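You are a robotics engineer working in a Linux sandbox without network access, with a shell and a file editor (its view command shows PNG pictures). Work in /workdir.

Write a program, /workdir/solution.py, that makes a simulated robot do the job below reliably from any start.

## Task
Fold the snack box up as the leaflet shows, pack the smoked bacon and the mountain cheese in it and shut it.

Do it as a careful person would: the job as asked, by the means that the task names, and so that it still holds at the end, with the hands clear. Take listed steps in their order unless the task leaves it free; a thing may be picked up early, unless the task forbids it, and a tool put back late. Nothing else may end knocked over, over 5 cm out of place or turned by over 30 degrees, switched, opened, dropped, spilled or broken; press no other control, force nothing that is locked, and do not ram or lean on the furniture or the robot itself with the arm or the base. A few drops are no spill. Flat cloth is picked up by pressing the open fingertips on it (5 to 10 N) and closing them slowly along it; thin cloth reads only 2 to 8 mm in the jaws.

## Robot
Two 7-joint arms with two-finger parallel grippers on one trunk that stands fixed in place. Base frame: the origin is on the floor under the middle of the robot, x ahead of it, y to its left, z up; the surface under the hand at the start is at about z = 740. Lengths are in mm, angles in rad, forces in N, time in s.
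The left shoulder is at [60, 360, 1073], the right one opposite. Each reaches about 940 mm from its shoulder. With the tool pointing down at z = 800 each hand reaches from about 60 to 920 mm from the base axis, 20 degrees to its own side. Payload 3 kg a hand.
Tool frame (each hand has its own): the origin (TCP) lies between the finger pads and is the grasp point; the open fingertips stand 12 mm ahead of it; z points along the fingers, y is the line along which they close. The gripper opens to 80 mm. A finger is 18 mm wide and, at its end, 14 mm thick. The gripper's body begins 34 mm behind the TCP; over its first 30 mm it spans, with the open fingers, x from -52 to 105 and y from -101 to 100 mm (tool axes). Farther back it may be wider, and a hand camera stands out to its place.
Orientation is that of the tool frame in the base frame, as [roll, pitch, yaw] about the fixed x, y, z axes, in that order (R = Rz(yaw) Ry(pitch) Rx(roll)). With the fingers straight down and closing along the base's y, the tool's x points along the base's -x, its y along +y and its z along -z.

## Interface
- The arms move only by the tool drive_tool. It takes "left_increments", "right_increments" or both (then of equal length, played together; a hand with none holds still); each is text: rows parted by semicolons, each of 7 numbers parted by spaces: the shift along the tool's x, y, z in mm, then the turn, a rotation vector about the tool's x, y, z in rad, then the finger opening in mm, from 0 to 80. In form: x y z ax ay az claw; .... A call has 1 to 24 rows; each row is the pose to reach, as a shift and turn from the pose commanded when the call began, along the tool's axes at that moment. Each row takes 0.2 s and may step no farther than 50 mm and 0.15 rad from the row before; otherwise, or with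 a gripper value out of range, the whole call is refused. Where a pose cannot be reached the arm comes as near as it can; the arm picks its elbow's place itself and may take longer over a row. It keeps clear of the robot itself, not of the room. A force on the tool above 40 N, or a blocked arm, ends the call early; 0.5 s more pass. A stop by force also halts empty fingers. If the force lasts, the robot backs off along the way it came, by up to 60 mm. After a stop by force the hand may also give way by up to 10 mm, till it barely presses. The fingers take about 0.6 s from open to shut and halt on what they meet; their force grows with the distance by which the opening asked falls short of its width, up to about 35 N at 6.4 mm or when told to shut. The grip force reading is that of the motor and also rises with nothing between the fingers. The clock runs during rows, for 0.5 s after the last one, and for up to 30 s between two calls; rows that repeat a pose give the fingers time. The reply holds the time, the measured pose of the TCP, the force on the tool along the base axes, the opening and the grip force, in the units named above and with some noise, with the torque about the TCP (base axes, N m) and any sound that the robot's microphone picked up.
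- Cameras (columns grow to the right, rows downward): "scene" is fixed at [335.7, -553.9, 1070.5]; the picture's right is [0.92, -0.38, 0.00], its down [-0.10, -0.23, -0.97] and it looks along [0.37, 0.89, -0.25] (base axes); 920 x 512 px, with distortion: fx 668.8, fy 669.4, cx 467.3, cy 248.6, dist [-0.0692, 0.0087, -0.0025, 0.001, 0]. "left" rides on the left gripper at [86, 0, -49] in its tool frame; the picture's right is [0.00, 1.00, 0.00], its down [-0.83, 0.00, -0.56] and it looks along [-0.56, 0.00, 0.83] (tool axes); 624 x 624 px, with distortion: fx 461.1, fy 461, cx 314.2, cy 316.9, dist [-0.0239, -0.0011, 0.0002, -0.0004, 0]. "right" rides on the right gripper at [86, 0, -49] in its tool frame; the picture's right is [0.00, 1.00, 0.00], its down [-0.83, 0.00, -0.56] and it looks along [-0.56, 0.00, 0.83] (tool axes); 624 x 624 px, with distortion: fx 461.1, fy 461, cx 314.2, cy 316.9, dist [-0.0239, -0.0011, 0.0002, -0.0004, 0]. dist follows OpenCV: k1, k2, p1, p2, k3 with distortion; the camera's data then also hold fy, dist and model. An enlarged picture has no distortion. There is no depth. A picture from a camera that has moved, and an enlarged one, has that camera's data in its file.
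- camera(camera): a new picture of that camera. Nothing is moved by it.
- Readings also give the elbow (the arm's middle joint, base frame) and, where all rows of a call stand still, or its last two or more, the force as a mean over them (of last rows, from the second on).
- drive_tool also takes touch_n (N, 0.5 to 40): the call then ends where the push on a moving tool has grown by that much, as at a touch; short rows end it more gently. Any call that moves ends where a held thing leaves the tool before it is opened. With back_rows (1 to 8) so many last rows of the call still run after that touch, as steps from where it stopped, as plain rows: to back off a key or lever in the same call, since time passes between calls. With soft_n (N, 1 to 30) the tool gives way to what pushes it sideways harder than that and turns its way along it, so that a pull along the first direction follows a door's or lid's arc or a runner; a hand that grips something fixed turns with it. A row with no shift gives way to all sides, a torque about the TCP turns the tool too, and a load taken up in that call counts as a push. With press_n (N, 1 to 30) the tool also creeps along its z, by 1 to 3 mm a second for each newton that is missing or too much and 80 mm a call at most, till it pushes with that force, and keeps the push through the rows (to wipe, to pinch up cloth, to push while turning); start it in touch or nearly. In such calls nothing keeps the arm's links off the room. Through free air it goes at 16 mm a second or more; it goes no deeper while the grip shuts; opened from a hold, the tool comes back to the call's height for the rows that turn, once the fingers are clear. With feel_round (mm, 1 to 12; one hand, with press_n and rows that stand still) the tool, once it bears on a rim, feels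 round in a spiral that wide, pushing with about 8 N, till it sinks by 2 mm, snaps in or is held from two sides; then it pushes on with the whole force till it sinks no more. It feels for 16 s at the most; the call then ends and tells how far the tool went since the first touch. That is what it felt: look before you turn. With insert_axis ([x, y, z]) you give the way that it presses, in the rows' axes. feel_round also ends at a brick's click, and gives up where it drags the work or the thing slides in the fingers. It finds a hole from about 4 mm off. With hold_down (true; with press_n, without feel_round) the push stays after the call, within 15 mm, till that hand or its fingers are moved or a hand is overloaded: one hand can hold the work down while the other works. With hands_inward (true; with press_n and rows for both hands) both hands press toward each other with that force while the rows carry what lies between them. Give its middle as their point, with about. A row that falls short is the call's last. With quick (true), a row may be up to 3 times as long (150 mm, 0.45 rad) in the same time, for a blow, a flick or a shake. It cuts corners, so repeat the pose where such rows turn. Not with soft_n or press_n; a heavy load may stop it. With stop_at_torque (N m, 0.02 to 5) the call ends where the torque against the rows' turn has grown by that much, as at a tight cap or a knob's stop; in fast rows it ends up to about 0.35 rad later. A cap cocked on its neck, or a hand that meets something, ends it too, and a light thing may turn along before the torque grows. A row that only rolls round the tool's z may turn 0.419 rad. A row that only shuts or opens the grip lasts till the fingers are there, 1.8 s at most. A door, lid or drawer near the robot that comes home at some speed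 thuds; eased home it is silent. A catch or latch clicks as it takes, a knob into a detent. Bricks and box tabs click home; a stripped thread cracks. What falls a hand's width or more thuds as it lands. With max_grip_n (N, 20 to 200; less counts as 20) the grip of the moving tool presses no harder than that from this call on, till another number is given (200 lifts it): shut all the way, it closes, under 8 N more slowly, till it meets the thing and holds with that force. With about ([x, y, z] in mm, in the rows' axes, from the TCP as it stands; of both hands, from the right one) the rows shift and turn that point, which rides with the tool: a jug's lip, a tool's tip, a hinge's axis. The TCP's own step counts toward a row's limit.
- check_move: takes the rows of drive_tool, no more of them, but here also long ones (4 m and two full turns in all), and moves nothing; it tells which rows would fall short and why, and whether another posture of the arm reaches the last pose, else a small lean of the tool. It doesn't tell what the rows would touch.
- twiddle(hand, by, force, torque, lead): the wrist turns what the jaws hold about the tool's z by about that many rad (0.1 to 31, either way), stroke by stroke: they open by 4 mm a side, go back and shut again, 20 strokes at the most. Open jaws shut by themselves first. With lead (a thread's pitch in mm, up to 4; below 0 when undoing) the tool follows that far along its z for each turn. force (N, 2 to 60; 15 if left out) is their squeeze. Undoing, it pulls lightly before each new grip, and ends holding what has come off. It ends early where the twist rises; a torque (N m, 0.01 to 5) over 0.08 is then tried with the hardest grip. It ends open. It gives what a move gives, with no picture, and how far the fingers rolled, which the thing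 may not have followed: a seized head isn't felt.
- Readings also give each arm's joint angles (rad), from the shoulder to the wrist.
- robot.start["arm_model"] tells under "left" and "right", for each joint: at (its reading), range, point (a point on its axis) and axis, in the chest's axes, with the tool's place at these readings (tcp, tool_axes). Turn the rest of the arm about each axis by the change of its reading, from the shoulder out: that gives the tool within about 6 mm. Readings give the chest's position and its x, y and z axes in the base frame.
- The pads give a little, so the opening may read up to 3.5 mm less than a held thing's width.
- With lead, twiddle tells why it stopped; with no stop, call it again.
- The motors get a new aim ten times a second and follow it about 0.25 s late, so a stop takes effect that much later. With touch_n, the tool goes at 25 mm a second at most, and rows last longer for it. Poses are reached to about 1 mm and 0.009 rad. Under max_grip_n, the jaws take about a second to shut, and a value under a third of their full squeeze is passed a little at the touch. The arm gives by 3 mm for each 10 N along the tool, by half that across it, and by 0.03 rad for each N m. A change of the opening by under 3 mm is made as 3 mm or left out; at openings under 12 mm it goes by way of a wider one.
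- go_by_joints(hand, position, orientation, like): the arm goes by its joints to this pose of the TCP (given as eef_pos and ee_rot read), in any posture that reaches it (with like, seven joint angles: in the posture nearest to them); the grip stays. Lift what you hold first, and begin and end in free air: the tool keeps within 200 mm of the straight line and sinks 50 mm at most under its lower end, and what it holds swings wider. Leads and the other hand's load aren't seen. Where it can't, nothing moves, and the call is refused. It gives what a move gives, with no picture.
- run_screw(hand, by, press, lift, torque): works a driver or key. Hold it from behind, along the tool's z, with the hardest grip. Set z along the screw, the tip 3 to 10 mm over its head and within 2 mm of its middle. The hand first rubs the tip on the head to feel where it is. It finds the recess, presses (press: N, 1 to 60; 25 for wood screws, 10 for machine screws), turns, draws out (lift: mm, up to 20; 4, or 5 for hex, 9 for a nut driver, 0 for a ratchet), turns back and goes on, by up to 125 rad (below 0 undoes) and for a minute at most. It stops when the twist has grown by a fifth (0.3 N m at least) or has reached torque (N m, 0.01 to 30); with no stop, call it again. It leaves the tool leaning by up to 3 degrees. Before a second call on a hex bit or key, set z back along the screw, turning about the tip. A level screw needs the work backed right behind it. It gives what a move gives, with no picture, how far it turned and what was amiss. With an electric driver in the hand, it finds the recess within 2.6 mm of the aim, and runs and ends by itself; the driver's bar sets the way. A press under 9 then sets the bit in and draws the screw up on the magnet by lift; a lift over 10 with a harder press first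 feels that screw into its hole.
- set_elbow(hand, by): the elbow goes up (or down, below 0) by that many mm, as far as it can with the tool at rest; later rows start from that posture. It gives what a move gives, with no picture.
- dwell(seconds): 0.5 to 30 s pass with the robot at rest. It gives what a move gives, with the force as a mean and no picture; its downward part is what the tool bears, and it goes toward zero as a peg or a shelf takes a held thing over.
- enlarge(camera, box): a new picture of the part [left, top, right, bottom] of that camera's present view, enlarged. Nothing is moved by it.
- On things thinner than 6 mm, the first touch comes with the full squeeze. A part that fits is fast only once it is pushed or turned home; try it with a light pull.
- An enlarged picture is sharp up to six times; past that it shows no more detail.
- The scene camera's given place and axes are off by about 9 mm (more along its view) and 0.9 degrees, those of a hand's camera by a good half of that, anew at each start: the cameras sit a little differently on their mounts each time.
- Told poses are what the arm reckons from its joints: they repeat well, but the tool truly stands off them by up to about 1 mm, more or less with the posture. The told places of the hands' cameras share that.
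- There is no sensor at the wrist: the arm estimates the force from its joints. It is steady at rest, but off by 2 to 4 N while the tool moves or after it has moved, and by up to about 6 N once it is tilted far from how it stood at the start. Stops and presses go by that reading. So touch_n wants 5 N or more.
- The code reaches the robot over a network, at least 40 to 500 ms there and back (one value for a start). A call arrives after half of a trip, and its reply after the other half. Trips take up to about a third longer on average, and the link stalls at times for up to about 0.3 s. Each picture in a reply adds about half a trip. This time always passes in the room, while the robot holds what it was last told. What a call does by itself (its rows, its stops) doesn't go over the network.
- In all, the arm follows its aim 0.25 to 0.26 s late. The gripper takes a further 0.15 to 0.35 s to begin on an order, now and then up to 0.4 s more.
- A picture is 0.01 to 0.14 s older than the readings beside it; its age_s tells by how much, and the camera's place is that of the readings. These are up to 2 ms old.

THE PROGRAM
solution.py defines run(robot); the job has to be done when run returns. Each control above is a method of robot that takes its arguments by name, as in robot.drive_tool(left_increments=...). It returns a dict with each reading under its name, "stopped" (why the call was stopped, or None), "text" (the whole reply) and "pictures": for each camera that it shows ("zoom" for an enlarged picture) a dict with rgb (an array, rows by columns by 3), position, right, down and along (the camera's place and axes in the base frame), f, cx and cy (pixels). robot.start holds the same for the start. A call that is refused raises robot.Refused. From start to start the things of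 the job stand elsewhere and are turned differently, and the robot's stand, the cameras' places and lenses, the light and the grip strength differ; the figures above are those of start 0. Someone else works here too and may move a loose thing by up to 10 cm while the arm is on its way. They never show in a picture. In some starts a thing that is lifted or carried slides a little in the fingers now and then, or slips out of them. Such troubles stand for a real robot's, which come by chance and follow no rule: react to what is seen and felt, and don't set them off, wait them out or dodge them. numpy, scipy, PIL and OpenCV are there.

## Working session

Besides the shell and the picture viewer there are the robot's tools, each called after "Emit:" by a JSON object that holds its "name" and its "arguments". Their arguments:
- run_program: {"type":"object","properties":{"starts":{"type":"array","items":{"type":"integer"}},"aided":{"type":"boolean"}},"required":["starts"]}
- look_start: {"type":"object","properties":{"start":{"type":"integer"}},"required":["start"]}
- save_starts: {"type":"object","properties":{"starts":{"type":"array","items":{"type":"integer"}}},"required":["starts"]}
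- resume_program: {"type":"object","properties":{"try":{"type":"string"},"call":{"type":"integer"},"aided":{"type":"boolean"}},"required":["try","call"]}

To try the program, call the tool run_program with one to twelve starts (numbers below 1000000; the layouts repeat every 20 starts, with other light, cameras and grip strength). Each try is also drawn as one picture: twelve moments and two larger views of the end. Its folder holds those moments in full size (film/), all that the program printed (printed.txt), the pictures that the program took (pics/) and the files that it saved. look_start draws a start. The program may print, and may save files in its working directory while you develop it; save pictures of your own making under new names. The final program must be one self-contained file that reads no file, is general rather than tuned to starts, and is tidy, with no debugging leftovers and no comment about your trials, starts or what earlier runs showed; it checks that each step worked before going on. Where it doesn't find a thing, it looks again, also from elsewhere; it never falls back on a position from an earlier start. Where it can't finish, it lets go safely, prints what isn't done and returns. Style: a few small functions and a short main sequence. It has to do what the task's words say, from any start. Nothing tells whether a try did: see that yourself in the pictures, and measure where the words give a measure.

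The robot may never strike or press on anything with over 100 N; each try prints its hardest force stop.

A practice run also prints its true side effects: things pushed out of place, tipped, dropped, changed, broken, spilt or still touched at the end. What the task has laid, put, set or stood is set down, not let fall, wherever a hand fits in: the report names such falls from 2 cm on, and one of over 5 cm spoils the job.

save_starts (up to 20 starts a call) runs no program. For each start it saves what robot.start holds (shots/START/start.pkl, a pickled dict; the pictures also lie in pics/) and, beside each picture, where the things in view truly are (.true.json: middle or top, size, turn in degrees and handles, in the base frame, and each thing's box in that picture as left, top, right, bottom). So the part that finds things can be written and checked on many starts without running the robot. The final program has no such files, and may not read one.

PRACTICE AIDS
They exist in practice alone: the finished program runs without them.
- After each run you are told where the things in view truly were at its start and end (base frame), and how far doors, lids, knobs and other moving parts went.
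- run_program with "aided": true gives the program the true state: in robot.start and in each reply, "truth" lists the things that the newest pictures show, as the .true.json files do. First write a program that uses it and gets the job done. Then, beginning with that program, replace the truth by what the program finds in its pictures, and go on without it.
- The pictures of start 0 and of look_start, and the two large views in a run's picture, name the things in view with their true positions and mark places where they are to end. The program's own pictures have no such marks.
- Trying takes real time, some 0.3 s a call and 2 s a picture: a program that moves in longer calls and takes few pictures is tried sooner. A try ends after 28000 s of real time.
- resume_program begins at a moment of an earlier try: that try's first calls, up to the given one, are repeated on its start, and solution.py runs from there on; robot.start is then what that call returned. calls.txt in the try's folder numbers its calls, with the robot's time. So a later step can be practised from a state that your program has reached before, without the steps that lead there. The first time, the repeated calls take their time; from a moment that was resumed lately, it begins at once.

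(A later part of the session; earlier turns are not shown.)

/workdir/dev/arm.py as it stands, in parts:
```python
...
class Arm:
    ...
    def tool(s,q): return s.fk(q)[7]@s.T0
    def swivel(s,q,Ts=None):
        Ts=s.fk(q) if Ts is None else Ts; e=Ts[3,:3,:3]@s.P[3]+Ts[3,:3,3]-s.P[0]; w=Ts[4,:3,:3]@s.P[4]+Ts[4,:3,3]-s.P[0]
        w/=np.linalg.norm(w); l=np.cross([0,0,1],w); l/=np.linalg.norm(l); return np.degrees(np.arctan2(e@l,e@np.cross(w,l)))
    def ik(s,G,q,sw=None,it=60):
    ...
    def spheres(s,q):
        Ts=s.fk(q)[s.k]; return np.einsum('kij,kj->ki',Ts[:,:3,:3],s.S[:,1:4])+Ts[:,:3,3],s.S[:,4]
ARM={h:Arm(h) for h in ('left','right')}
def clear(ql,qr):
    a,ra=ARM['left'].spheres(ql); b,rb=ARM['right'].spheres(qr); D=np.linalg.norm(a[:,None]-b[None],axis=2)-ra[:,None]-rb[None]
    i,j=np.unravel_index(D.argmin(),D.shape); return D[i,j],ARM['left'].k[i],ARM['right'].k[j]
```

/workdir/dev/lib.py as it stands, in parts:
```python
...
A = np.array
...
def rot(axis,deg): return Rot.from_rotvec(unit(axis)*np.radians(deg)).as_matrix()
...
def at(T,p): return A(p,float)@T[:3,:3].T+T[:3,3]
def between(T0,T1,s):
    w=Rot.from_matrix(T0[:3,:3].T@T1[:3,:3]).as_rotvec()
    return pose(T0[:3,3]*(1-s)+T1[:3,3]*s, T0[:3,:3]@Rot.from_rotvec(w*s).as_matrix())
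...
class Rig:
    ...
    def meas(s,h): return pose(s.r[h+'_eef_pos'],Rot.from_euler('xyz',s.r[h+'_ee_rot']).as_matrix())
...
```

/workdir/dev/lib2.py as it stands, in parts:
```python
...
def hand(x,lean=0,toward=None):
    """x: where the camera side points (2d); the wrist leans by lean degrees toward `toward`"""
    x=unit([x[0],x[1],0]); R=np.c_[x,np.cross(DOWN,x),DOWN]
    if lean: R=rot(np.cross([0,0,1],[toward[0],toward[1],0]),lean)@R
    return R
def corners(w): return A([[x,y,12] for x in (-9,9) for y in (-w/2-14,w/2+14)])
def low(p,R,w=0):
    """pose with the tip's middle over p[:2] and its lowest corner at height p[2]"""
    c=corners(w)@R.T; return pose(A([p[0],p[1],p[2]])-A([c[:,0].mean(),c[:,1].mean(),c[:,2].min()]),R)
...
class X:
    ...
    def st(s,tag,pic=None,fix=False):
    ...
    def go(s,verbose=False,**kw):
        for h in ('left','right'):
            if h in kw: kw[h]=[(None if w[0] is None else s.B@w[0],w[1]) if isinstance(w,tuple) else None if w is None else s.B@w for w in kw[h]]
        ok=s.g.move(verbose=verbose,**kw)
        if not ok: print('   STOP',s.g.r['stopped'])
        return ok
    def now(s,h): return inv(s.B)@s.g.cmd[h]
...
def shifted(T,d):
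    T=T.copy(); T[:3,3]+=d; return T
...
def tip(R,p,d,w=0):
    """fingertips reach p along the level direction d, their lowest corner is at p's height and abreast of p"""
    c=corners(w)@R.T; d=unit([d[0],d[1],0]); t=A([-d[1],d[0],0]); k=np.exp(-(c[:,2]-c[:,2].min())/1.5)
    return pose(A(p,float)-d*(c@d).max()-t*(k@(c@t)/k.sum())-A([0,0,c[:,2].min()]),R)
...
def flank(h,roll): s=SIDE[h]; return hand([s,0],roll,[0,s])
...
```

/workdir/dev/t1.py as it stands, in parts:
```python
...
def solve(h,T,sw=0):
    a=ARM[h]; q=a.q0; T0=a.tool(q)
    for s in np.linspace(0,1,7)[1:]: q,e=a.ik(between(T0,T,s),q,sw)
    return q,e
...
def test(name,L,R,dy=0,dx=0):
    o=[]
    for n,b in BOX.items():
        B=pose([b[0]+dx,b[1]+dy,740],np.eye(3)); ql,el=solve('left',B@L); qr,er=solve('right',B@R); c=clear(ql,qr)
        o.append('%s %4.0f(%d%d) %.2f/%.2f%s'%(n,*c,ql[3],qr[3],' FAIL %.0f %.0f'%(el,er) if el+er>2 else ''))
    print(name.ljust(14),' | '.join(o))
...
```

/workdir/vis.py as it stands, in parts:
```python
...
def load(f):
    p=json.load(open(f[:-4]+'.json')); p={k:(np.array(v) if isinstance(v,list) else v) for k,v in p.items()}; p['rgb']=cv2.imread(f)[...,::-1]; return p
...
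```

```bash
cd /workdir; cat > dev/lib3.py <<'EOF'
LP=hand([0,-1],25,[0,1]); RP=hand([0,1],35,[0,-1]); ST={'left':LP,'right':RP}
def hop(x,h,T,w,z=75):
    """rise, travel, and come down over T"""
    N=x.now(h); lowest=lambda P,w:(at(P,corners(w))[:,2]).min()
    up=max(0,z-lowest(N,x.g.grip[h])); dn=max(0,z-lowest(T,w))
    return [shifted(N,[0,0,up]),(shifted(T,[0,0,dn]),w),T]
def hold(x,h,R,p,w=70,deep=8,**other):
    H=lambda z: low([p[0],p[1],z],R,w)
    x.go(**{h:hop(x,h,H(12),w)},**other)
    x.go(**{h:[H(3-deep)]},step=4); x.st('hold')
def bend(x,h,R,hinge,out,depth,z0,pre,top,a0=0,wait=0):
    hinge=A([*hinge,0.]); out=A([*out,0.]); Z=A([0,0,1.])
    P=lambda r,z: tip(R,hinge+out*r+Z*z,-out)
    def Q(a):
        t=np.radians(a); p=np.interp(a,[25,60],[pre,3])
        if a<=90: return P(depth*np.cos(t)+1.5*np.sin(t)-p,min(depth*np.sin(t)+z0,depth-12))
        return P((depth-11)*np.cos(t)+1.5*np.sin(t)-3*np.sin(t),1.5+(depth-13.5)*np.sin(t)-1.5*np.cos(t)+3*np.cos(t))
    x.go(**{h:hop(x,h,P(depth+4,10),0)})
    x.go(**{h:[P(depth+4,z0),P(depth-pre,z0)]},step=4); x.st('pushed')
    x.go(**{h:[Q(a) for a in np.arange(4,91,4*48/depth)]}); x.st('lifted')
    x.go(**{h:[Q(a) for a in list(np.arange(96,top,6))+[top,top]]}); x.st('top')
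    if wait: x.g.r=x.robot.dwell(seconds=wait); x.st('held')
    x.go(**{h:[Q(a) for a in np.arange(top,top-75,-10)]}); x.st('rest')
def joints(x):
    print('   q',A(x.g.r['left_joint angles']).round(2).tolist(),A(x.g.r['right_joint angles']).round(2).tolist(),x.g.r['left_elbow'],x.g.r['right_elbow'])
EOF
cat > dev/e7.py <<'EOF'
def run(robot):
    x=X(robot)
    hold(x,'right',RP,(-10,-20),deep=7)
    bend(x,'left',LP,(91.5,20),(1,0),47.5,-1,9,140,wait=3)
    x.go(left=[x.up('left',50)],right=[x.up('right',70),tip(RP,[-150,-20,70],[1,0])]); x.st('far',fix=True)
    hold(x,'left',LP,(10,20),deep=8)
    bend(x,'right',rot([0,-1,0],10)@RP,(-91.5,-20),(-1,0),47.5,-6,11,140,wait=3); joints(x)
    x.go(left=[x.up('left',70)],right=[x.up('right',50)]); x.st('near',fix=True)
EOF
cat dev/lib.py dev/lib2.py dev/lib3.py dev/e7.py > solution.py
```

```text
(no output)
```

Emit:
{"name": "resume_program", "arguments": {"try": "019_start6", "call": 6, "aided": true}}

```text
start 6: the program ran to its end; ended at 66 s after 18 calls; force stops 1, the hardest at 40 N; side effects: none; picture: runs/022_start6/film.png
truly, at the start (base frame, mm): snack box middle [680.0, 127.0, 741.0], turned 0.0 degrees; smoked bacon middle [702.0, -226.0, 757.0], turned -87.0 degrees; snack box inside top [680.0, 129.0, 743.0], turned 0.0 degrees; mountain cheese middle [610.0, -231.0, 757.0], turned -87.0 degrees; snack box left back ear middle [564.0, 247.0, 741.0], turned to 0.0 degrees (shut 90.0, open 0.0); snack box left side middle [565.0, 127.0, 741.0], turned to 0.0 degrees (shut 90.0, open 0.0); snack box back wall middle [680.0, 248.0, 741.0], turned to -0.0 degrees (shut 90.0, open 0.0); snack box left lid wing middle [573.0, 366.0, 741.0], turned to 0.0 degrees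 (shut 90.0, open 0.0); picnic board middle [656.0, -228.0, 744.0], turned -87.0 degrees; snack box lid middle [679.0, 364.0, 741.0], turned to 0.0 degrees (shut 90.0, open 0.0); snack box left front ear middle [566.0, 4.0, 741.0], turned to -0.0 degrees (shut 90.0, open 0.0); snack box inner wall middle [682.0, -48.0, 741.0], turned to 0.0 degrees (shut 90.0, open 0.0); snack box right back ear middle [795.0, 248.0, 741.0], turned to 0.0 degrees (shut 90.0, open 0.0); snack box front wall middle [681.0, 7.0, 741.0], turned to -0.0 degrees (shut 90.0, open 0.0); snack box wall top middle [681.0, -21.0, 741.0], turned to -0.0 degrees (shut 90.0, open 0.0); snack box right side middle [796.0, 128.0, 741.0], turned to 0.0 degrees (shut 90.0, open 0.0)
truly, at the end (base frame, mm): snack box middle [623.0, 136.0, 742.0], turned 12.0 degrees; smoked bacon middle [702.0, -226.0, 757.0], turned -87.0 degrees; snack box inside top [623.0, 137.0, 743.0], turned 12.0 degrees; mountain cheese middle [610.0, -231.0, 757.0], turned -87.0 degrees; snack box left side middle [517.0, 114.0, 759.0], turned to 44.8 degrees (shut 90.0, open 0.0); snack box back wall middle [599.0, 254.0, 742.0], turned to 0.0 degrees (shut 90.0, open 0.0); snack box left back ear middle [493.0, 231.0, 758.0], turned to 0.1 degrees (shut 90.0, open 0.0); snack box left front ear middle [542.0, -6.0, 758.0], turned to 0.0 degrees (shut 90.0, open 0.0); snack box front wall middle [648.0, 17.0, 742.0], turned to 0.1 degrees (shut 90.0, open 0.0); snack box right side middle [736.0, 159.0, 745.0], turned to 8.9 degrees (shut 90.0, open 0.0); snack box wall top middle [653.0, -9.0, 742.0], turned to 0.0 degrees (shut 90.0, open 0.0); snack box right back ear middle [712.0, 277.0, 745.0], turned to -0.0 degrees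 (shut 90.0, open 0.0); snack box inner wall middle [659.0, -36.0, 742.0], turned to 0.0 degrees (shut 90.0, open 0.0); snack box right front ear middle [761.0, 39.0, 745.0], turned to -0.1 degrees (shut 90.0, open 0.0); snack box lid middle [576.0, 367.0, 741.0], turned to -0.0 degrees (shut 90.0, open 0.0); snack box left lid wing middle [471.0, 349.0, 742.0], turned to 0.0 degrees (shut 90.0, open 0.0)
truly, parts that move: snack box left back ear turns from 90 (shut) to 0 (open) degrees: 0 at the start, 0 to 0.1 on the way, 0.1 at the end; snack box left side turns from 90 (shut) to 0 (open) degrees: 0 at the start, 0 to 80.6 on the way, 44.8 at the end; snack box back wall turns from 90 (shut) to 0 (open) degrees: -0 at the start, -0 to 0.2 on the way, 0 at the end; snack box left lid wing turns from 90 (shut) to 0 (open) degrees: 0 at the start, 0 to 0 on the way, 0 at the end; snack box lid turns from 90 (shut) to 0 (open) degrees: 0 at the start, 0 to 0 on the way, -0 at the end; snack box left front ear turns from 90 (shut) to 0 (open) degrees: -0 at the start, -0 to -0 on the way, 0 at the end; snack box inner wall turns from 90 (shut) to 0 (open) degrees: 0 at the start, 0 to 0 on the way, 0 at the end; snack box right back ear turns from 90 (shut) to 0 (open) degrees: 0 at the start, 0 to 0 on the way, -0 at the end
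   17 start {} [581.6 116.4] 2.0 tilt 0 [ 0.3 -0.5 -0.5] [-0.6  1.3  2. ]
   21 hold {} [581.6 116.4] 2.0 tilt 0 [ 0.9 -0.1 -1.6] [-2.9  1.4 17.1]
   25 pushed {} [578.4 116.4] 2.0 tilt 0 [11.8  0.  -0.4] [-5.  -1.  18.7]
   30 lifted {'right side': 9} [577.1 116.2] 3.0 tilt 0 [ 2.4 -0.3 -1.5] [-4.5 -0.6 18.5]
   34 top {'right side': 9} [577.4 116.2] 3.0 tilt 0 [ 1.6 -0.3  0.1] [-4.4 -0.3 18.2]
   37 held {'right side': 9} [577.4 116.2] 3.0 tilt 0 [ 1.6 -0.3  0.2] [-4.  -0.2 18.2]
   40 rest {'right side': 9} [577.4 116.2] 3.0 tilt 0 [-0.5 -0.1 -1.3] [-4.1 -0.1 18.2]
   42 far {'right side': 9} [577.4 116.2] 3.0 tilt 0 [ 0.9 -0.7 -1.4] [0.4 0.3 2.2]
   46 hold {'right side': 9} [577.4 116.2] 3.0 tilt 0 [-3.9 -1.  19. ] [-0.1  0.9  1.5]
   50 pushed {'right side': 9} [581.4 117.8] 3.0 tilt 0 [ 2.4  0.5 16.4] [-7.8 -0.2  3.5]
   56 lifted {'left side': 81, 'right side': 9} [582.5 118. ] 3.0 tilt 0 [ 3.8  0.7 16.4] [-5.5  0.7  3.6]
   STOP stopped in row 7 (right hand): the force on the tool passed its limit at 40 N (the readings are from after the stop); the commanded pose is now the measured one
   58 top {'left side': 73, 'right side': 9} [608.  131.3] 10.0 tilt 0 [2.7 0.4 1.6] [-0.7 -0.1 -1.6]
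   62 held {'left side': 68, 'right side': 9} [608.3 131.1] 10.0 tilt 0 [1.2 0.1 0.3] [ 0.6  0.7 -0.9]
   64 rest {'left side': 45, 'right side': 9} [623.4 135.6] 12.0 tilt 0 [0.8 0.4 0.6] [0.5 1.  2.7]
   q [0.18, 0.64, 0.18, 2.1, 0.88, 0.38, 1.12] [0.02, 0.9, 0.95, 2.14, 1.04, -0.28, 0.94] [305.9, 300.2, 1278.9] [336.2, -289.1, 1232.0]
   66 near {'left side': 45, 'right side': 9} [623.4 135.6] 12.0 tilt 0 [ 2.1 -0.6 -1.7] [-1.2 -0.2  2. ]
```

```bash
cd /workdir; python - <<'EOF'
s=open('dev/lib3.py').read()
s=s.replace("""    x.go(**{h:[P(depth+4,z0),P(depth-pre,z0)]},step=4); x.st('pushed')
""","""    x.go(**{h:[P(depth+4,z0),P(depth-pre,z0)]},step=4); x.st('pushed')
    if z0>-3:
        x.go(**{h:[Q(a) for a in np.arange(4,29,4*48/depth)]}); x.st('first')
        x.go(**{h:[P(depth+3,15),P(depth+3,1),P(depth-pre,1)]},step=5); x.st('again')
        z0=-4
""").replace("min(depth*np.sin(t)+z0,depth-12)","np.clip(depth*np.sin(t)+z0,min(1,z0+5),depth-12)")
open('dev/lib3.py','w').write(s)
EOF
cat > dev/e7.py <<'EOF'
LV=hand([1,0],8,[-1,0])
def run(robot):
    x=X(robot)
    hold(x,'right',RP,(-50,-20),w=80,deep=7)
    bend(x,'left',LP,(91.5,20),(1,0),47.5,-1,10,140,wait=3)
    x.go(left=[x.up('left',50)],right=[x.up('right',70),tip(RP,[-150,-50,70],[1,0])]); x.st('far',fix=True)
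    hold(x,'left',LV,(25,30),w=80,deep=8)
    bend(x,'right',rot([0,-1,0],5)@RP,(-91.5,-55),(-1,0),47.5,-6,11,140,wait=3); joints(x)
    x.go(left=[x.up('left',70)],right=[x.up('right',50)]); x.st('near',fix=True)
EOF
cat dev/lib.py dev/lib2.py dev/lib3.py dev/e7.py > solution.py
```

```text
(no output)
```

Emit:
{"name": "resume_program", "arguments": {"try": "019_start6", "call": 6, "aided": true}}

```text
start 6: the program crashed; ended at 51 s after 12 calls; force stops 0; side effects: none; picture: runs/023_start6/film.png
truly, at the start (base frame, mm): snack box middle [680.0, 127.0, 741.0], turned 0.0 degrees; smoked bacon middle [702.0, -226.0, 757.0], turned -87.0 degrees; snack box inside top [680.0, 129.0, 743.0], turned 0.0 degrees; mountain cheese middle [610.0, -231.0, 757.0], turned -87.0 degrees; snack box left back ear middle [564.0, 247.0, 741.0], turned to 0.0 degrees (shut 90.0, open 0.0); snack box left side middle [565.0, 127.0, 741.0], turned to 0.0 degrees (shut 90.0, open 0.0); snack box back wall middle [680.0, 248.0, 741.0], turned to -0.0 degrees (shut 90.0, open 0.0); snack box left lid wing middle [573.0, 366.0, 741.0], turned to 0.0 degrees (shut 90.0, open 0.0); picnic board middle [656.0, -228.0, 744.0], turned -87.0 degrees; snack box lid middle [679.0, 364.0, 741.0], turned to 0.0 degrees (shut 90.0, open 0.0); snack box left front ear middle [566.0, 4.0, 741.0], turned to -0.0 degrees (shut 90.0, open 0.0); snack box inner wall middle [682.0, -48.0, 741.0], turned to 0.0 degrees (shut 90.0, open 0.0); snack box right back ear middle [795.0, 248.0, 741.0], turned to 0.0 degrees (shut 90.0, open 0.0); snack box front wall middle [681.0, 7.0, 741.0], turned to -0.0 degrees (shut 90.0, open 0.0); snack box wall top middle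 [681.0, -21.0, 741.0], turned to -0.0 degrees (shut 90.0, open 0.0); snack box right side middle [796.0, 128.0, 741.0], turned to 0.0 degrees (shut 90.0, open 0.0)
truly, at the end (base frame, mm): snack box middle [578.0, 117.0, 742.0], turned 2.0 degrees; smoked bacon middle [702.0, -226.0, 757.0], turned -87.0 degrees; snack box inside top [577.0, 119.0, 743.0], turned 2.0 degrees; mountain cheese middle [610.0, -231.0, 757.0], turned -87.0 degrees; snack box right side middle [675.0, 121.0, 765.0], turned to 76.6 degrees (shut 90.0, open 0.0); snack box left side middle [462.0, 112.0, 742.0], turned to 0.2 degrees (shut 90.0, open 0.0); snack box left front ear middle [467.0, -10.0, 742.0], turned to 0.0 degrees (shut 90.0, open 0.0); snack box right back ear middle [669.0, 241.0, 765.0], turned to 0.0 degrees (shut 90.0, open 0.0); snack box back wall middle [572.0, 238.0, 742.0], turned to 0.0 degrees (shut 90.0, open 0.0); snack box right front ear middle [680.0, -1.0, 765.0], turned to 0.0 degrees (shut 90.0, open 0.0); snack box front wall middle [583.0, -4.0, 742.0], turned to 0.0 degrees (shut 90.0, open 0.0); snack box left back ear middle [457.0, 232.0, 742.0], turned to 0.0 degrees (shut 90.0, open 0.0); snack box wall top middle [584.0, -31.0, 742.0], turned to -0.0 degrees (shut 90.0, open 0.0); snack box inner wall middle [585.0, -58.0, 742.0], turned to -0.0 degrees (shut 90.0, open 0.0); snack box right lid wing middle [673.0, 361.0, 742.0], turned to 0.1 degrees (shut 90.0, open 0.0); snack box lid middle [567.0, 353.0, 742.0], turned to -0.0 degrees (shut 90.0, open 0.0)
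truly, parts that move: snack box left back ear turns from 90 (shut) to 0 (open) degrees: 0 at the start, 0 to 0 on the way, 0 at the end; snack box left side turns from 90 (shut) to 0 (open) degrees: 0 at the start, 0 to 0.2 on the way, 0.2 at the end; snack box back wall turns from 90 (shut) to 0 (open) degrees: -0 at the start, -0 to -0 on the way, 0 at the end; snack box left lid wing turns from 90 (shut) to 0 (open) degrees: 0 at the start, 0 to 0 on the way, 0 at the end; snack box lid turns from 90 (shut) to 0 (open) degrees: 0 at the start, -0.1 to 0 on the way, -0 at the end; snack box left front ear turns from 90 (shut) to 0 (open) degrees: -0 at the start, -0 to -0 on the way, 0 at the end; snack box inner wall turns from 90 (shut) to 0 (open) degrees: 0 at the start, 0 to 0 on the way, -0 at the end; snack box right back ear turns from 90 (shut) to 0 (open) degrees: 0 at the start, 0 to 0 on the way, 0 at the end
   17 start {} [581.6 116.4] 2.0 tilt 0 [ 0.3 -0.5 -0.5] [-0.6  1.3  2. ]
   21 hold {} [581.6 116.4] 2.0 tilt 0 [ 0.   0.  -1.4] [-3.  -1.  18.2]
   25 pushed {} [578.2 116.8] 2.0 tilt 0 [14.4  0.9 -1.1] [-5.5 -2.3 18.8]
   27 first {'right side': 27} [577.  116.8] 2.0 tilt 0 [10.3  2.3 -4.7] [-5.5 -3.9 19.3]
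   30 again {'right side': 11} [577.2 116.8] 2.0 tilt 0 [ 9.1 -0.9 -1.6] [-4.9 -3.1 19.6]
   36 lifted {'right side': 83} [577.2 117.2] 3.0 tilt 0 [6.6 0.6 3.1] [-3.9 -1.8 18.1]
   38 top {'right side': 132} [577.2 117.2] 3.0 tilt 0 [3.  0.4 6.3] [-3.9 -1.9 18.3]
   42 held {'right side': 133} [577.2 117.2] 2.0 tilt 0 [2.8 0.6 6.1] [-3.8 -1.8 18.4]
   45 rest {'right side': 77} [577.4 117.2] 2.0 tilt 0 [-0.4 -0.8 -1.3] [-4.  -1.9 19. ]
   47 far {'right side': 77} [577.6 117.2] 2.0 tilt 0 [-0.1 -1.  -1.8] [0.9 0.3 2.1]
  !! ['left hand out of reach, approached as far as the arm can: row 9 (row 9: the arm would meet the other arm; short by 6.0 mm and 0.087 rad)']
Traceback (most recent call last):
  File "solution.py", line 208, in run
    hold(x,'left',LV,(25,30),w=80,deep=8)
    ~~~~^^^^^^^^^^^^^^^^^^^^^^^^^^^^^^^^^
  File "solution.py", line 181, in hold
    x.go(**{h:hop(x,h,H(12),w)},**other)
    ~~~~^^^^^^^^^^^^^^^^^^^^^^^^^^^^^^^^
  File "solution.py", line 111, in go
    ok=s.g.move(verbose=verbose,**kw)
  File "solution.py", line 58, in move
    if any('out of reach' in l or 'short' in l for l in odd): raise Exception('short')
                                                              ^^^^^^^^^^^^^^^^^^^^^^^^
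Exception: short
```

```bash
cd /workdir; cat dev/arm.py dev/t1.py dev/t2.py; python -c "
import pickle,pprint
s=pickle.load(open('shots/6/start.pkl','rb')); pprint.pprint(s['arm_model'],width=200,compact=True)"
```

```text
import numpy as np,pickle
from scipy.spatial.transform import Rotation as Rot
M=pickle.load(open('/workdir/shots/6/start.pkl','rb'))['arm_model']
CH=np.array([0,0,1073.])
def rv(a,t):
    K=np.array([[0,-a[2],a[1]],[a[2],0,-a[0]],[-a[1],a[0],0]]); return np.eye(3)+np.sin(t)*K+(1-np.cos(t))*K@K
class Arm:
    def __init__(s,h):
        m=M[h]; s.h=h; s.q0=np.array(m['at']); s.P=np.array(m['point'])+CH; s.Ax=np.array(m['axis']); s.Ax/=np.linalg.norm(s.Ax,axis=1)[:,None]
        s.lim=np.array(m['range']); s.T0=np.eye(4); s.T0[:3,3]=m['tcp']+CH; s.T0[:3,:3]=Rot.from_matrix(np.array(m['tool_axes']).T).as_matrix()
        P,Ax=s.P,s.Ax; W=P[4]; a5=Ax[4]*np.sign(Ax[4]@(W-P[3])); a6=Ax[5]; z=s.T0[:3,2]
        C=[(0,P[0]-[0,0,320],P[0],65),(2,P[1]-70*Ax[1],P[1]+70*Ax[1],60),(3,P[1],P[2],58),(4,P[3]-55*Ax[3],P[3]+55*Ax[3],58),(4,P[3],W-310*a5,58),(5,W-310*a5,W-225*a5,55),
           (5,W-210*a5+45*a6,W-60*a5+95*a6,34),(5,W+30*a6,W+88*a6,48),(6,W-5*a6,W+20*a6,48),(6,W,P[6],45),(6,P[6]-38*z,P[6]+62*z,45)]
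        s.S=[];
        for k,a,b,r in C:
            for t in np.linspace(0,1,max(2,int(np.linalg.norm(b-a)/15)+1)): s.S.append((k,*(a+(b-a)*t),r))
        t=lambda p: s.T0[:3,:3]@p+s.T0[:3,3]
        H=[(0,y,zz,31) for y in np.linspace(-72,72,11) for zz in (-63,-85)]+[(-34,y,zz,19) for y in (-12,12) for zz in (-60,-80)]+[(90,0,-60,24),(65,0,-72,9),(50,0,-80,9),(40,0,-85,9),(40,0,-128,28)]
        for x,y,zz,r in H: s.S.append((7,*t([x,y,zz]),r))
        s.S=np.array(s.S); s.k=s.S[:,0].astype(int)
    def fk(s,q):
        Ts=[np.eye(4)]
        for i in range(7):
            R=rv(s.Ax[i],q[i]-s.q0[i]); D=np.eye(4); D[:3,:3]=R; D[:3,3]=s.P[i]-R@s.P[i]; Ts.append(Ts[-1]@D)
        return np.array(Ts)
    def tool(s,q): return s.fk(q)[7]@s.T0
    def swivel(s,q,Ts=None):
        Ts=s.fk(q) if Ts is None else Ts; e=Ts[3,:3,:3]@s.P[3]+Ts[3,:3,3]-s.P[0]; w=Ts[4,:3,:3]@s.P[4]+Ts[4,:3,3]-s.P[0]
        w/=np.linalg.norm(w); l=np.cross([0,0,1],w); l/=np.linalg.norm(l); return np.degrees(np.arctan2(e@l,e@np.cross(w,l)))
    def ik(s,G,q,sw=None,it=60):
        q=q.copy()
        for n in range(it):
            Ts=s.fk(q); T=Ts[7]@s.T0
            e=np.r_[(G[:3,3]-T[:3,3])/300,Rot.from_matrix(G[:3,:3]@T[:3,:3].T).as_rotvec()]
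            a=np.einsum('kij,kj->ki',Ts[:7,:3,:3],s.Ax); p=np.einsum('kij,kj->ki',Ts[:7,:3,:3],s.P)+Ts[:7,:3,3]
            J=np.c_[np.cross(a,T[:3,3]-p)/300,a].T
            if sw is not None:
                s0=s.swivel(q,Ts); g=np.array([(s.swivel(q+1e-4*np.eye(7)[i])-s0)/1e-4 if i<4 else 0 for i in range(7)])*np.pi/180
                J=np.r_[J,.1*g[None]]; e=np.r_[e,.1*np.radians(sw-s0)]
            if np.abs(e).max()<3e-4: break
            d=J.T@np.linalg.solve(J@J.T+1e-4*np.eye(len(e)),e); d*=min(1,.25/np.abs(d).max())
            q=np.clip(q+d,s.lim[:,0],s.lim[:,1])
        T=s.tool(q); return q,np.linalg.norm(G[:3,3]-T[:3,3])+300*Rot.from_matrix(G[:3,:3]@T[:3,:3].T).magnitude()
    def spheres(s,q):
        Ts=s.fk(q)[s.k]; return np.einsum('kij,kj->ki',Ts[:,:3,:3],s.S[:,1:4])+Ts[:,:3,3],s.S[:,4]
ARM={h:Arm(h) for h in ('left','right')}
def clear(ql,qr):
    a,ra=ARM['left'].spheres(ql); b,rb=ARM['right'].spheres(qr); D=np.linalg.norm(a[:,None]-b[None],axis=2)-ra[:,None]-rb[None]
    i,j=np.unravel_index(D.argmin(),D.shape); return D[i,j],ARM['left'].k[i],ARM['right'].k[j]
import sys; sys.path.insert(0,'/workdir/dev')
exec(open('/workdir/dev/lib.py').read()); exec(open('/workdir/dev/lib2.py').read())
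from arm import *
def solve(h,T,sw=0):
    a=ARM[h]; q=a.q0; T0=a.tool(q)
    for s in np.linspace(0,1,7)[1:]: q,e=a.ik(between(T0,T,s),q,sw)
    return q,e
BOX={'s6':(575,115),'s0':(595,255),'s8':(410,290),'s9':(570,55),'s12':(430,60),'s17':(610,145)}
def test(name,L,R,dy=0,dx=0):
    o=[]
    for n,b in BOX.items():
        B=pose([b[0]+dx,b[1]+dy,740],np.eye(3)); ql,el=solve('left',B@L); qr,er=solve('right',B@R); c=clear(ql,qr)
        o.append('%s %4.0f(%d%d) %.2f/%.2f%s'%(n,*c,ql[3],qr[3],' FAIL %.0f %.0f'%(el,er) if el+er>2 else ''))
    print(name.ljust(14),' | '.join(o))
if __name__=='__main__':
    RP=lambda l,az=0: hand([np.sin(np.radians(az)),np.cos(np.radians(az))],l,[-np.sin(np.radians(az)),-np.cos(np.radians(az))])
    LP=lambda l: hand([0,-1],l,[0,1])
    test('failed one',tip(hand([1,0]),[145,0,10],[-1,0]),tip(flank('right',20),[0,0,0],[1,0]))
    test('e2 top',tip(hand([0,1],11,[-1,0]),[-60,15,28],[1,0]),low([40,-35,0],RP(35),70))
    for l in (0,15): test('far lift %d'%l,tip(hand([-1,0],l,[0,1]),[115,10,30],[-1,0]),low([0,-30,0],RP(35),70))
    test('far lift P',tip(LP(30),[115,10,30],[-1,0]),low([0,-30,0],RP(35),70))
    test('near lift R',low([0,30,0],LP(35),70),tip(RP(30),[-115,0,30],[1,0]))
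    test('near lift0 R',low([0,30,0],LP(35),70),tip(RP(30),[-145,0,-8],[1,0]))
    test('pair PP',tip(LP(35),[60,15,25],[-1,0]),tip(RP(35),[-60,-15,25],[1,0]))
    test('pair DP',tip(hand([-1,0],20,[0,1]),[60,20,25],[-1,0]),tip(RP(35),[-60,-20,25],[1,0]))
from t1 import *
RP=lambda l,az=0: hand([np.sin(np.radians(az)),np.cos(np.radians(az))],l,[-np.sin(np.radians(az)),-np.cos(np.radians(az))])
LP=lambda l: hand([0,-1],l,[0,1])
def lowz(h,T,sw=0):
    o=[]
    for n,b in BOX.items():
        q,e=solve(h,pose([b[0],b[1],740],np.eye(3))@T,sw); p,r=ARM[h].spheres(q); k=(ARM[h].k>2)&(ARM[h].k<7); o.append((p[k,2]-r[k]).min()-740)
    return A(o)
for l in (15,25,35):
  for sw in (0,25): print(l,sw,lowz('left',tip(LP(l),[145,10,0],[-1,0]),sw),lowz('left',tip(LP(l),[0,30,0],[-1,0]),sw),lowz('right',tip(RP(l+5),[-145,0,0],[-1,0]),-sw))
for l,r in ((20,40),(25,40),(25,35)):
    print(l,r)
    test('far lift P',tip(LP(l),[115,20,35],[-1,0]),low([-10,-20,0],RP(r),70))
    test('near lift R',low([20,20,0],LP(l),70),tip(RP(r),[-115,-20,30],[1,0]))
    test('near lift0 R',low([20,20,0],LP(l),70),tip(RP(r),[-145,-20,-8],[1,0]))
    test('pair PP',tip(LP(l),[60,20,25],[-1,0]),tip(RP(r),[-60,-20,25],[1,0]))
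{'left': {'at': [0.13806, -0.0651, 0.12863, 2.29441, 0.011, 0.91089, 0.25953],
          'axis': [[0.0, 0.0, -1.0], [0.1376, 0.9905, 0.0], [0.0645, -0.009, -0.9979], [0.2632, 0.9647, 0.0083], [-0.7641, 0.2032, 0.6122], [0.2567, 0.9665, -0.0004], [-0.0009, 0.0006, 1.0]],
          'point': [[60.0, 360.0, 0.0], [60.0, 360.0, 0.0], [39.6, 362.8, 315.3], [119.0, 341.1, 320.7], [461.0, 249.3, 150.8], [461.0, 249.3, 150.8], [546.2, 226.6, 43.9]],
          'range': [[-2.86234, 2.86234], [-1.72788, 1.72788], [-2.86234, 2.86234], [0.10472, 3.03687], [-2.86234, 2.86234], [-0.57596, 3.12414], [-3.64774, 2.07694]],
          'slides': [False, False, False, False, False, False, False],
          'tcp': [546.3, 226.6, -56.1],
          'tool_axes': [[-1.0, 0.0, -0.0009], [0.0, 1.0, -0.0006], [0.0009, -0.0006, -1.0]]},
 'right': {'at': [0.1501, 0.02129, 0.07854, 2.10679, -0.00262, 1.01386, 0.23056],
           'axis': [[0.0, 0.0, 1.0], [-0.1495, 0.9888, 0.0], [0.0211, 0.0032, 0.9998], [-0.2267, 0.974, 0.0017], [0.8264, 0.1932, -0.5289], [-0.228, 0.9737, -0.0005], [-0.0002, -0.0005, -1.0]],
           'point': [[60.0, -360.0, 0.0], [60.0, -360.0, 0.0], [66.7, -359.0, 315.9], [147.0, -340.3, 314.2], [506.9, -256.3, 181.1], [506.9, -256.3, 181.1], [592.5, -236.3, 74.1]],
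           'range': [[-2.86234, 2.86234], [-1.72788, 1.72788], [-2.86234, 2.86234], [0.10472, 3.03687], [-2.86234, 2.86234], [-0.57596, 3.12414], [-3.64774, 2.07694]],
           'slides': [False, False, False, False, False, False, False],
           'tcp': [592.5, -236.4, -25.9],
           'tool_axes': [[-1.0, 0.0006, 0.0002], [0.0006, 1.0, -0.0005], [-0.0002, -0.0005, -1.0]]}}
```

View /workdir/runs/023_start6/film.png

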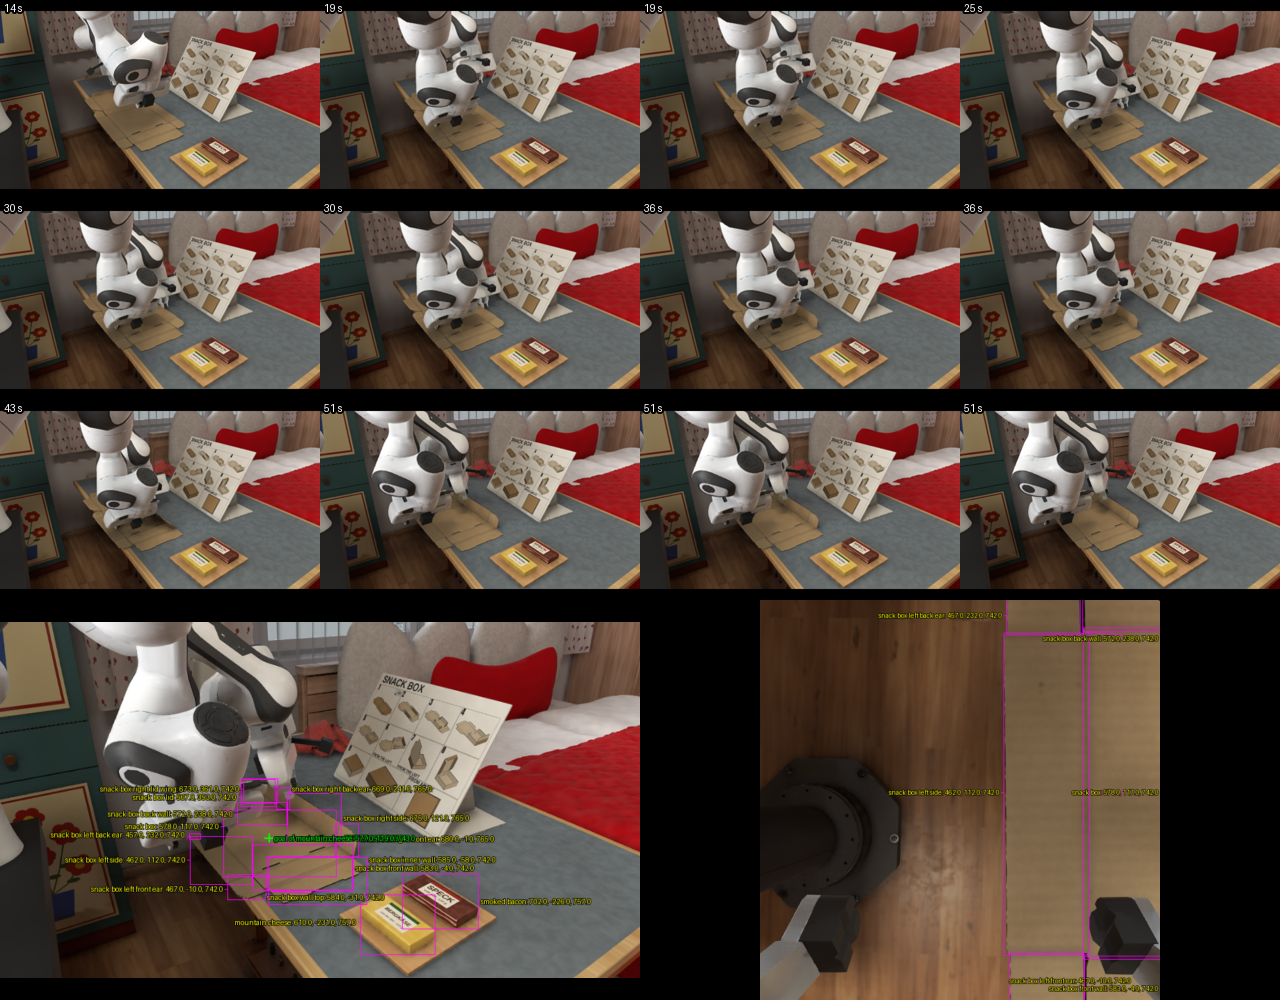

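```bash
cd /workdir/dev; cat > t3.py <<'EOF'
from t1 import *
exec(open('/workdir/dev/lib3.py').read())
for ql,qr in (([0.16, 0.68, 0.03, 1.68, 0.6, 0.78, 1.34],[0.34, 0.88, 0.41, 1.78, 0.82, 0.28, 1.34]),([0.21, 0.85, 0.06, 1.6, 0.64, 0.65, 1.37],[0.34, 0.88, 0.41, 1.78, 0.82, 0.29, 1.34]),([0.18, 0.65, 0.2, 2.09, 0.89, 0.36, 1.13],[0.19, 0.7, 0.75, 2.19, 1.26, 0.02, 0.97]),([0.18, 0.64, 0.18, 2.1, 0.88, 0.38, 1.12],[0.02, 0.9, 0.95, 2.14, 1.04, -0.28, 0.94])):
    ql=A(ql);qr=A(qr); p,r=ARM['left'].spheres(ql); k=(ARM['left'].k>2)&(ARM['left'].k<7)
    print(ARM['left'].swivel(ql),ARM['right'].swivel(qr),clear(ql,qr),ARM['left'].tool(ql)[:3,3],ARM['right'].tool(qr)[:3,3],(p[k,2]-r[k]).min())
LV=hand([1,0],8,[-1,0])
test('failed',low([25,30,75],LV,80),tip(RP,[-150,-50,70],[1,0]))
test('hold',low([25,30,0],LV,80),tip(RP,[-150,-50,0],[1,0]))
test('top',low([25,30,0],LV,80),tip(RP,[-60,-50,28],[1,0]))
test('90',low([25,30,0],LV,80),tip(RP,[-90,-50,36],[1,0]))
for l in (0,10,20):
  for az in ([1,0],[1,-.5],[-1,0]):
    LV=hand(az,l,[1,0])
    test('top %d %s'%(l,az),low([25,40,0],LV,80),tip(RP,[-60,-60,28],[1,0]))
EOF
python t3.py
```

```text
1.0696103330216222 -18.43144290192057 (np.float64(70.43449496369021), np.int64(7), np.int64(7)) [729.8 184.1 856.9] [572.2  96.7 757.8] 846.3516353914617
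2.6013969054493957 -18.43144290192057 (np.float64(39.36988905705853), np.int64(7), np.int64(7)) [732.3 141.1 782.7] [570.2  97.5 757.4] 772.1558802294853
7.085294146927628 -26.538240171708626 (np.float64(52.549805133268876), np.int64(7), np.int64(7)) [595.9 137.6 756. ] [414.   84.5 787.9] 745.4733108291533
6.293611532169134 -40.518844396949625 (np.float64(29.114304222996665), np.int64(7), np.int64(7)) [594.6 148.1 756.2] [456.2  94.4 795.3] 745.7923732786078
failed         s6   56(77) 2.20/2.26 FAIL 456 0 | s0   36(77) 2.27/1.88 FAIL 359 0 | s8   26(77) 2.86/1.99 FAIL 272 0 | s9   50(77) 2.12/2.40 FAIL 492 0 | s12   36(77) 2.54/2.59 FAIL 543 0 | s17   50(77) 2.12/2.13 FAIL 430 0
hold           s6   56(77) 2.15/2.16 FAIL 457 0 | s0   34(77) 2.21/1.77 FAIL 345 0 | s8  -18(55) 2.57/1.86 | s9   48(77) 2.07/2.29 FAIL 497 0 | s12   54(65) 2.48/2.50 FAIL 454 0 | s17   50(77) 2.06/2.03 FAIL 431 0
top            s6  -15(77) 2.15/2.02 FAIL 457 0 | s0  -13(67) 2.21/1.63 FAIL 345 0 | s8  -31(55) 2.57/1.85 | s9  -19(77) 2.07/2.15 FAIL 497 0 | s12  -15(77) 2.48/2.41 FAIL 454 0 | s17  -11(77) 2.06/1.87 FAIL 431 0
90             s6   10(77) 2.15/2.10 FAIL 457 0 | s0   -3(67) 2.21/1.71 FAIL 345 0 | s8  -28(55) 2.57/1.89 | s9    2(77) 2.07/2.23 FAIL 497 0 | s12   10(77) 2.48/2.47 FAIL 454 0 | s17   13(67) 2.06/1.96 FAIL 431 0
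top 0 [1, 0]   s6   13(77) 2.07/2.04 FAIL 417 0 | s0   10(77) 2.12/1.65 FAIL 343 0 | s8    2(67) 2.71/1.88 FAIL 216 0 | s9    7(77) 1.99/2.17 FAIL 448 0 | s12    6(77) 2.43/2.43 FAIL 451 0 | s17   15(77) 1.98/1.89 FAIL 400 0
top 0 [1, -0.5] s6   12(77) 2.07/2.04 FAIL 282 0 | s0   10(77) 2.12/1.65 FAIL 208 0 | s8    5(67) 2.72/1.88 FAIL 104 0 | s9    6(77) 1.99/2.17 FAIL 311 0 | s12    4(77) 2.44/2.43 FAIL 323 0 | s17   15(77) 1.98/1.89 FAIL 263 0
top 0 [-1, 0]  s6    7(77) 2.07/2.04 | s0    7(77) 2.12/1.65 | s8    7(77) 2.74/1.88 | s9    7(77) 1.99/2.17 | s12    7(77) 2.44/2.43 | s17    7(77) 1.98/1.89
top 10 [1, 0]  s6   15(77) 1.93/2.04 | s0   15(77) 1.98/1.65 | s8   15(77) 2.63/1.88 | s9   15(77) 1.86/2.17 | s12   15(77) 2.33/2.43 | s17   15(77) 1.83/1.89
top 10 [1, -0.5] s6   16(77) 1.94/2.04 FAIL 260 0 | s0   12(77) 1.99/1.65 FAIL 204 0 | s8   12(77) 2.63/1.88 FAIL 182 0 | s9   18(77) 1.86/2.17 FAIL 284 0 | s12   18(77) 2.34/2.43 FAIL 288 0 | s17   14(77) 1.83/1.89 FAIL 247 0
top 10 [-1, 0] s6   15(77) 1.93/2.04 | s0   15(77) 1.98/1.65 | s8   15(77) 2.63/1.88 | s9   15(77) 1.86/2.17 | s12   15(77) 2.33/2.43 | s17   15(77) 1.83/1.89
top 20 [1, 0]  s6   23(77) 1.77/2.04 | s0   23(77) 1.82/1.65 | s8   23(77) 2.51/1.88 | s9   23(77) 1.69/2.17 | s12   23(77) 2.21/2.43 | s17   23(77) 1.65/1.89
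top 20 [1, -0.5] s6   25(77) 1.78/2.04 FAIL 249 0 | s0   24(77) 1.82/1.65 FAIL 201 0 | s8   25(77) 2.52/1.88 FAIL 186 0 | s9   27(77) 1.70/2.17 FAIL 271 0 | s12   27(77) 2.22/2.43 FAIL 270 0 | s17   25(77) 1.66/1.89 FAIL 239 0
top 20 [-1, 0] s6   23(77) 1.77/2.04 | s0   23(77) 1.82/1.65 | s8   23(77) 2.51/1.88 | s9   23(77) 1.69/2.17 | s12   23(77) 2.21/2.43 | s17   23(77) 1.65/1.89
```

```bash
cd /workdir/dev; python - <<'EOF'
s=open('arm.py').read()
s=s.replace("(6,W,P[6],45),(6,P[6]-38*z,P[6]+62*z,45)]","(6,W,P[6]-107*z,45),(6,P[6]-120*z,P[6]-40*z,45)]")
open('arm.py','w').write(s)
s=open('t1.py').read()
s=s.replace("""    a=ARM[h]; q=a.q0; T0=a.tool(q)
    for s in np.linspace(0,1,7)[1:]: q,e=a.ik(between(T0,T,s),q,sw)
    return q,e""","""    a=ARM[h]; best=None
    for d in (0,-2,1.5):
        q=a.q0.copy(); q[6]+=d; T0=a.tool(q)
        for s in np.linspace(0,1,5)[1:]: q,e=a.ik(between(T0,T,s),q,sw)
        if best is None or e<best[1]: best=q,e
        if e<1: break
    return best""").replace("solve('left',B@L); qr,er=solve('right',B@R)","solve('left',B@L,3); qr,er=solve('right',B@R,-20)")
s=s.replace("'%s %4.0f(%d%d) %.2f/%.2f%s'%(n,*c,ql[3],qr[3],","'%s %4.0f(%d%d)%s'%(n,*c,")
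open('t1.py','w').write(s)
EOF
cat > t3.py <<'EOF'
from t1 import *
exec(open('/workdir/dev/lib3.py').read())
LV=hand([1,0],8,[-1,0])
S=tip(LP,[110,20,85],[-1,0]); E=low([25,30,85],LV,80)
for s in (0,.3,.6,.8,1): test('transit %.1f'%s,between(S,E,s),tip(RP,[-150,-50,70],[1,0]))
test('018',tip(hand([1,0]),[145,0,10],[-1,0]),tip(flank('right',20),[0,0,0],[1,0]))
test('ok far',tip(LP,[60,20,28],[-1,0]),low([-50,-20,0],RP,80))
test('hold',low([25,30,0],LV,80),tip(RP,[-150,-50,0],[1,0]))
test('top',low([25,30,0],LV,80),tip(RP,[-60,-50,28],[1,0]))
test('90',low([25,30,0],LV,80),tip(RP,[-90,-50,36],[1,0]))
for l in (0,10,20):
  for az in ([1,0],[-1,0]):
    LV=hand(az,l,[1,0])
    test('top %d %s'%(l,az),low([25,40,0],LV,80),tip(RP,[-60,-60,28],[1,0]))
EOF
python t3.py
```

```text
transit 0.0    s6  133(77) | s0  133(77) | s8  239(77) FAIL 0 598 | s9  133(77) | s12  128(77) FAIL 0 173 | s17  133(77)
transit 0.3    s6   89(77) | s0   89(77) | s8  245(77) FAIL 0 598 | s9   89(77) | s12   83(77) FAIL 0 173 | s17   89(77)
transit 0.6    s6   62(77) | s0   58(77) FAIL 68 0 | s8  250(77) FAIL 0 598 | s9   62(77) | s12   53(77) FAIL 0 173 | s17   64(77) FAIL 17 0
transit 0.8    s6   55(77) | s0   55(77) | s8  236(77) FAIL 1 598 | s9   55(77) | s12   44(77) FAIL 0 173 | s17   55(77)
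transit 1.0    s6   56(77) | s0   56(77) | s8  229(77) FAIL 0 598 | s9   56(77) | s12   45(77) FAIL 0 173 | s17   56(77)
018            s6   29(66) | s0   14(66) | s8   19(66) | s9   35(66) | s12   45(66) | s17   24(66)
ok far         s6    8(77) | s0    8(77) | s8    8(77) | s9    8(77) | s12    8(77) | s17    8(77)
hold           s6   54(77) | s0   53(77) | s8   53(77) | s9   54(77) | s12  132(77) FAIL 0 283 | s17   53(77)
top            s6  -16(77) | s0  -16(77) | s8  -16(77) | s9  -16(77) | s12  -16(77) | s17  -16(77)
90             s6   -0(77) | s0   -0(77) | s8   -4(77) FAIL 0 124 | s9   -0(77) | s12   -0(77) | s17   -0(77)
top 0 [1, 0]   s6    7(77) | s0    7(77) | s8    7(77) | s9    7(77) | s12    7(77) | s17    7(77)
top 0 [-1, 0]  s6    7(77) | s0    7(77) | s8    7(77) | s9    7(77) | s12    7(77) | s17    7(77)
top 10 [1, 0]  s6   15(77) | s0   15(77) | s8   15(77) | s9   15(77) | s12   15(77) | s17   15(77)
top 10 [-1, 0] s6   15(77) | s0   15(77) | s8   15(77) | s9   15(77) | s12   15(77) | s17   15(77)
top 20 [1, 0]  s6   23(77) | s0   23(77) | s8   23(77) | s9   23(77) | s12   23(77) | s17   23(77)
top 20 [-1, 0] s6   23(77) | s0   23(77) | s8   36(77) FAIL 35 0 | s9   23(77) | s12   23(77) | s17   23(77)
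```

```bash
cd /workdir; cat > dev/e8.py <<'EOF'
def run(robot):
    x=X(robot); joints(x); print(x.g.meas('left').round(2).tolist(),x.g.meas('right').round(2).tolist())
    x.st('a','right'); x.st('b','left')
EOF
cat dev/lib.py dev/lib2.py dev/lib3.py dev/e8.py > solution.py
```

```text
(no output)
```

Emit:
{"name": "resume_program", "arguments": {"try": "023_start6", "call": 18, "aided": true}}

```text
start 6: the program ran to its end; ended at 52 s after 2 calls; force stops 0; side effects: none; picture: runs/024_start6/film.png
truly, at the start (base frame, mm): snack box middle [680.0, 127.0, 741.0], turned 0.0 degrees; smoked bacon middle [702.0, -226.0, 757.0], turned -87.0 degrees; snack box inside top [680.0, 129.0, 743.0], turned 0.0 degrees; mountain cheese middle [610.0, -231.0, 757.0], turned -87.0 degrees; snack box left back ear middle [564.0, 247.0, 741.0], turned to 0.0 degrees (shut 90.0, open 0.0); snack box left side middle [565.0, 127.0, 741.0], turned to 0.0 degrees (shut 90.0, open 0.0); snack box back wall middle [680.0, 248.0, 741.0], turned to -0.0 degrees (shut 90.0, open 0.0); snack box left lid wing middle [573.0, 366.0, 741.0], turned to 0.0 degrees (shut 90.0, open 0.0); picnic board middle [656.0, -228.0, 744.0], turned -87.0 degrees; snack box lid middle [679.0, 364.0, 741.0], turned to 0.0 degrees (shut 90.0, open 0.0); snack box left front ear middle [566.0, 4.0, 741.0], turned to -0.0 degrees (shut 90.0, open 0.0); snack box inner wall middle [682.0, -48.0, 741.0], turned to 0.0 degrees (shut 90.0, open 0.0); snack box right back ear middle [795.0, 248.0, 741.0], turned to 0.0 degrees (shut 90.0, open 0.0); snack box front wall middle [681.0, 7.0, 741.0], turned to -0.0 degrees (shut 90.0, open 0.0); snack box wall top middle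 [681.0, -21.0, 741.0], turned to -0.0 degrees (shut 90.0, open 0.0); snack box right side middle [796.0, 128.0, 741.0], turned to 0.0 degrees (shut 90.0, open 0.0)
truly, at the end (base frame, mm): snack box middle [578.0, 117.0, 742.0], turned 2.0 degrees; smoked bacon middle [702.0, -226.0, 757.0], turned -87.0 degrees; snack box inside top [577.0, 119.0, 743.0], turned 2.0 degrees; mountain cheese middle [610.0, -231.0, 757.0], turned -87.0 degrees; snack box right side middle [675.0, 121.0, 765.0], turned to 76.6 degrees (shut 90.0, open 0.0); snack box left side middle [462.0, 112.0, 742.0], turned to 0.2 degrees (shut 90.0, open 0.0); snack box left front ear middle [467.0, -10.0, 742.0], turned to 0.0 degrees (shut 90.0, open 0.0); snack box right back ear middle [669.0, 241.0, 765.0], turned to 0.0 degrees (shut 90.0, open 0.0); snack box back wall middle [572.0, 238.0, 742.0], turned to 0.0 degrees (shut 90.0, open 0.0); snack box right front ear middle [680.0, -1.0, 765.0], turned to 0.0 degrees (shut 90.0, open 0.0); snack box front wall middle [583.0, -4.0, 742.0], turned to 0.0 degrees (shut 90.0, open 0.0); snack box left back ear middle [457.0, 232.0, 742.0], turned to 0.0 degrees (shut 90.0, open 0.0); snack box wall top middle [584.0, -31.0, 742.0], turned to -0.0 degrees (shut 90.0, open 0.0); snack box inner wall middle [585.0, -58.0, 742.0], turned to -0.0 degrees (shut 90.0, open 0.0); snack box right lid wing middle [673.0, 361.0, 742.0], turned to 0.1 degrees (shut 90.0, open 0.0); snack box lid middle [567.0, 353.0, 742.0], turned to -0.0 degrees (shut 90.0, open 0.0)
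truly, parts that move: snack box left back ear turns from 90 (shut) to 0 (open) degrees: 0 at the start, 0 to 0 on the way, 0 at the end; snack box left side turns from 90 (shut) to 0 (open) degrees: 0 at the start, 0 to 0.2 on the way, 0.2 at the end; snack box back wall turns from 90 (shut) to 0 (open) degrees: -0 at the start, -0 to -0 on the way, 0 at the end; snack box left lid wing turns from 90 (shut) to 0 (open) degrees: 0 at the start, 0 to 0 on the way, 0 at the end; snack box lid turns from 90 (shut) to 0 (open) degrees: 0 at the start, -0.1 to 0 on the way, -0 at the end; snack box left front ear turns from 90 (shut) to 0 (open) degrees: -0 at the start, -0 to -0 on the way, 0 at the end; snack box inner wall turns from 90 (shut) to 0 (open) degrees: 0 at the start, 0 to 0 on the way, -0 at the end; snack box right back ear turns from 90 (shut) to 0 (open) degrees: 0 at the start, 0 to 0 on the way, 0 at the end
   51 start {'right side': 77} [577.5 117.2] 2.0 tilt 0 [ 0.3 -0.3 -0.9] [1.5 0.4 1.7]
   q [1.28, 0.85, -0.97, 2.01, 1.31, 0.74, 2.07] [0.08, 0.58, 0.83, 2.29, 1.22, 0.04, 1.05] [202.1, 122.9, 1248.0] [274.9, -281.9, 1306.0]
[[0.82, -0.54, 0.18, 639.9], [-0.52, -0.84, -0.18, 145.3], [0.25, 0.05, -0.97, 832.6], [0.0, 0.0, 0.0, 1.0]] [[-0.02, 1.0, -0.01, 418.9], [0.82, 0.03, 0.57, 62.5], [0.57, 0.0, -0.82, 825.0], [0.0, 0.0, 0.0, 1.0]]
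   51 a {'right side': 77} [577.5 117.2] 2.0 tilt 0 [ 0.3 -0.3 -0.9] [1.5 0.4 1.7]
   51 b {'right side': 77} [577.5 117.2] 2.0 tilt 0 [ 0.3 -0.3 -0.9] [1.5 0.4 1.7]
```

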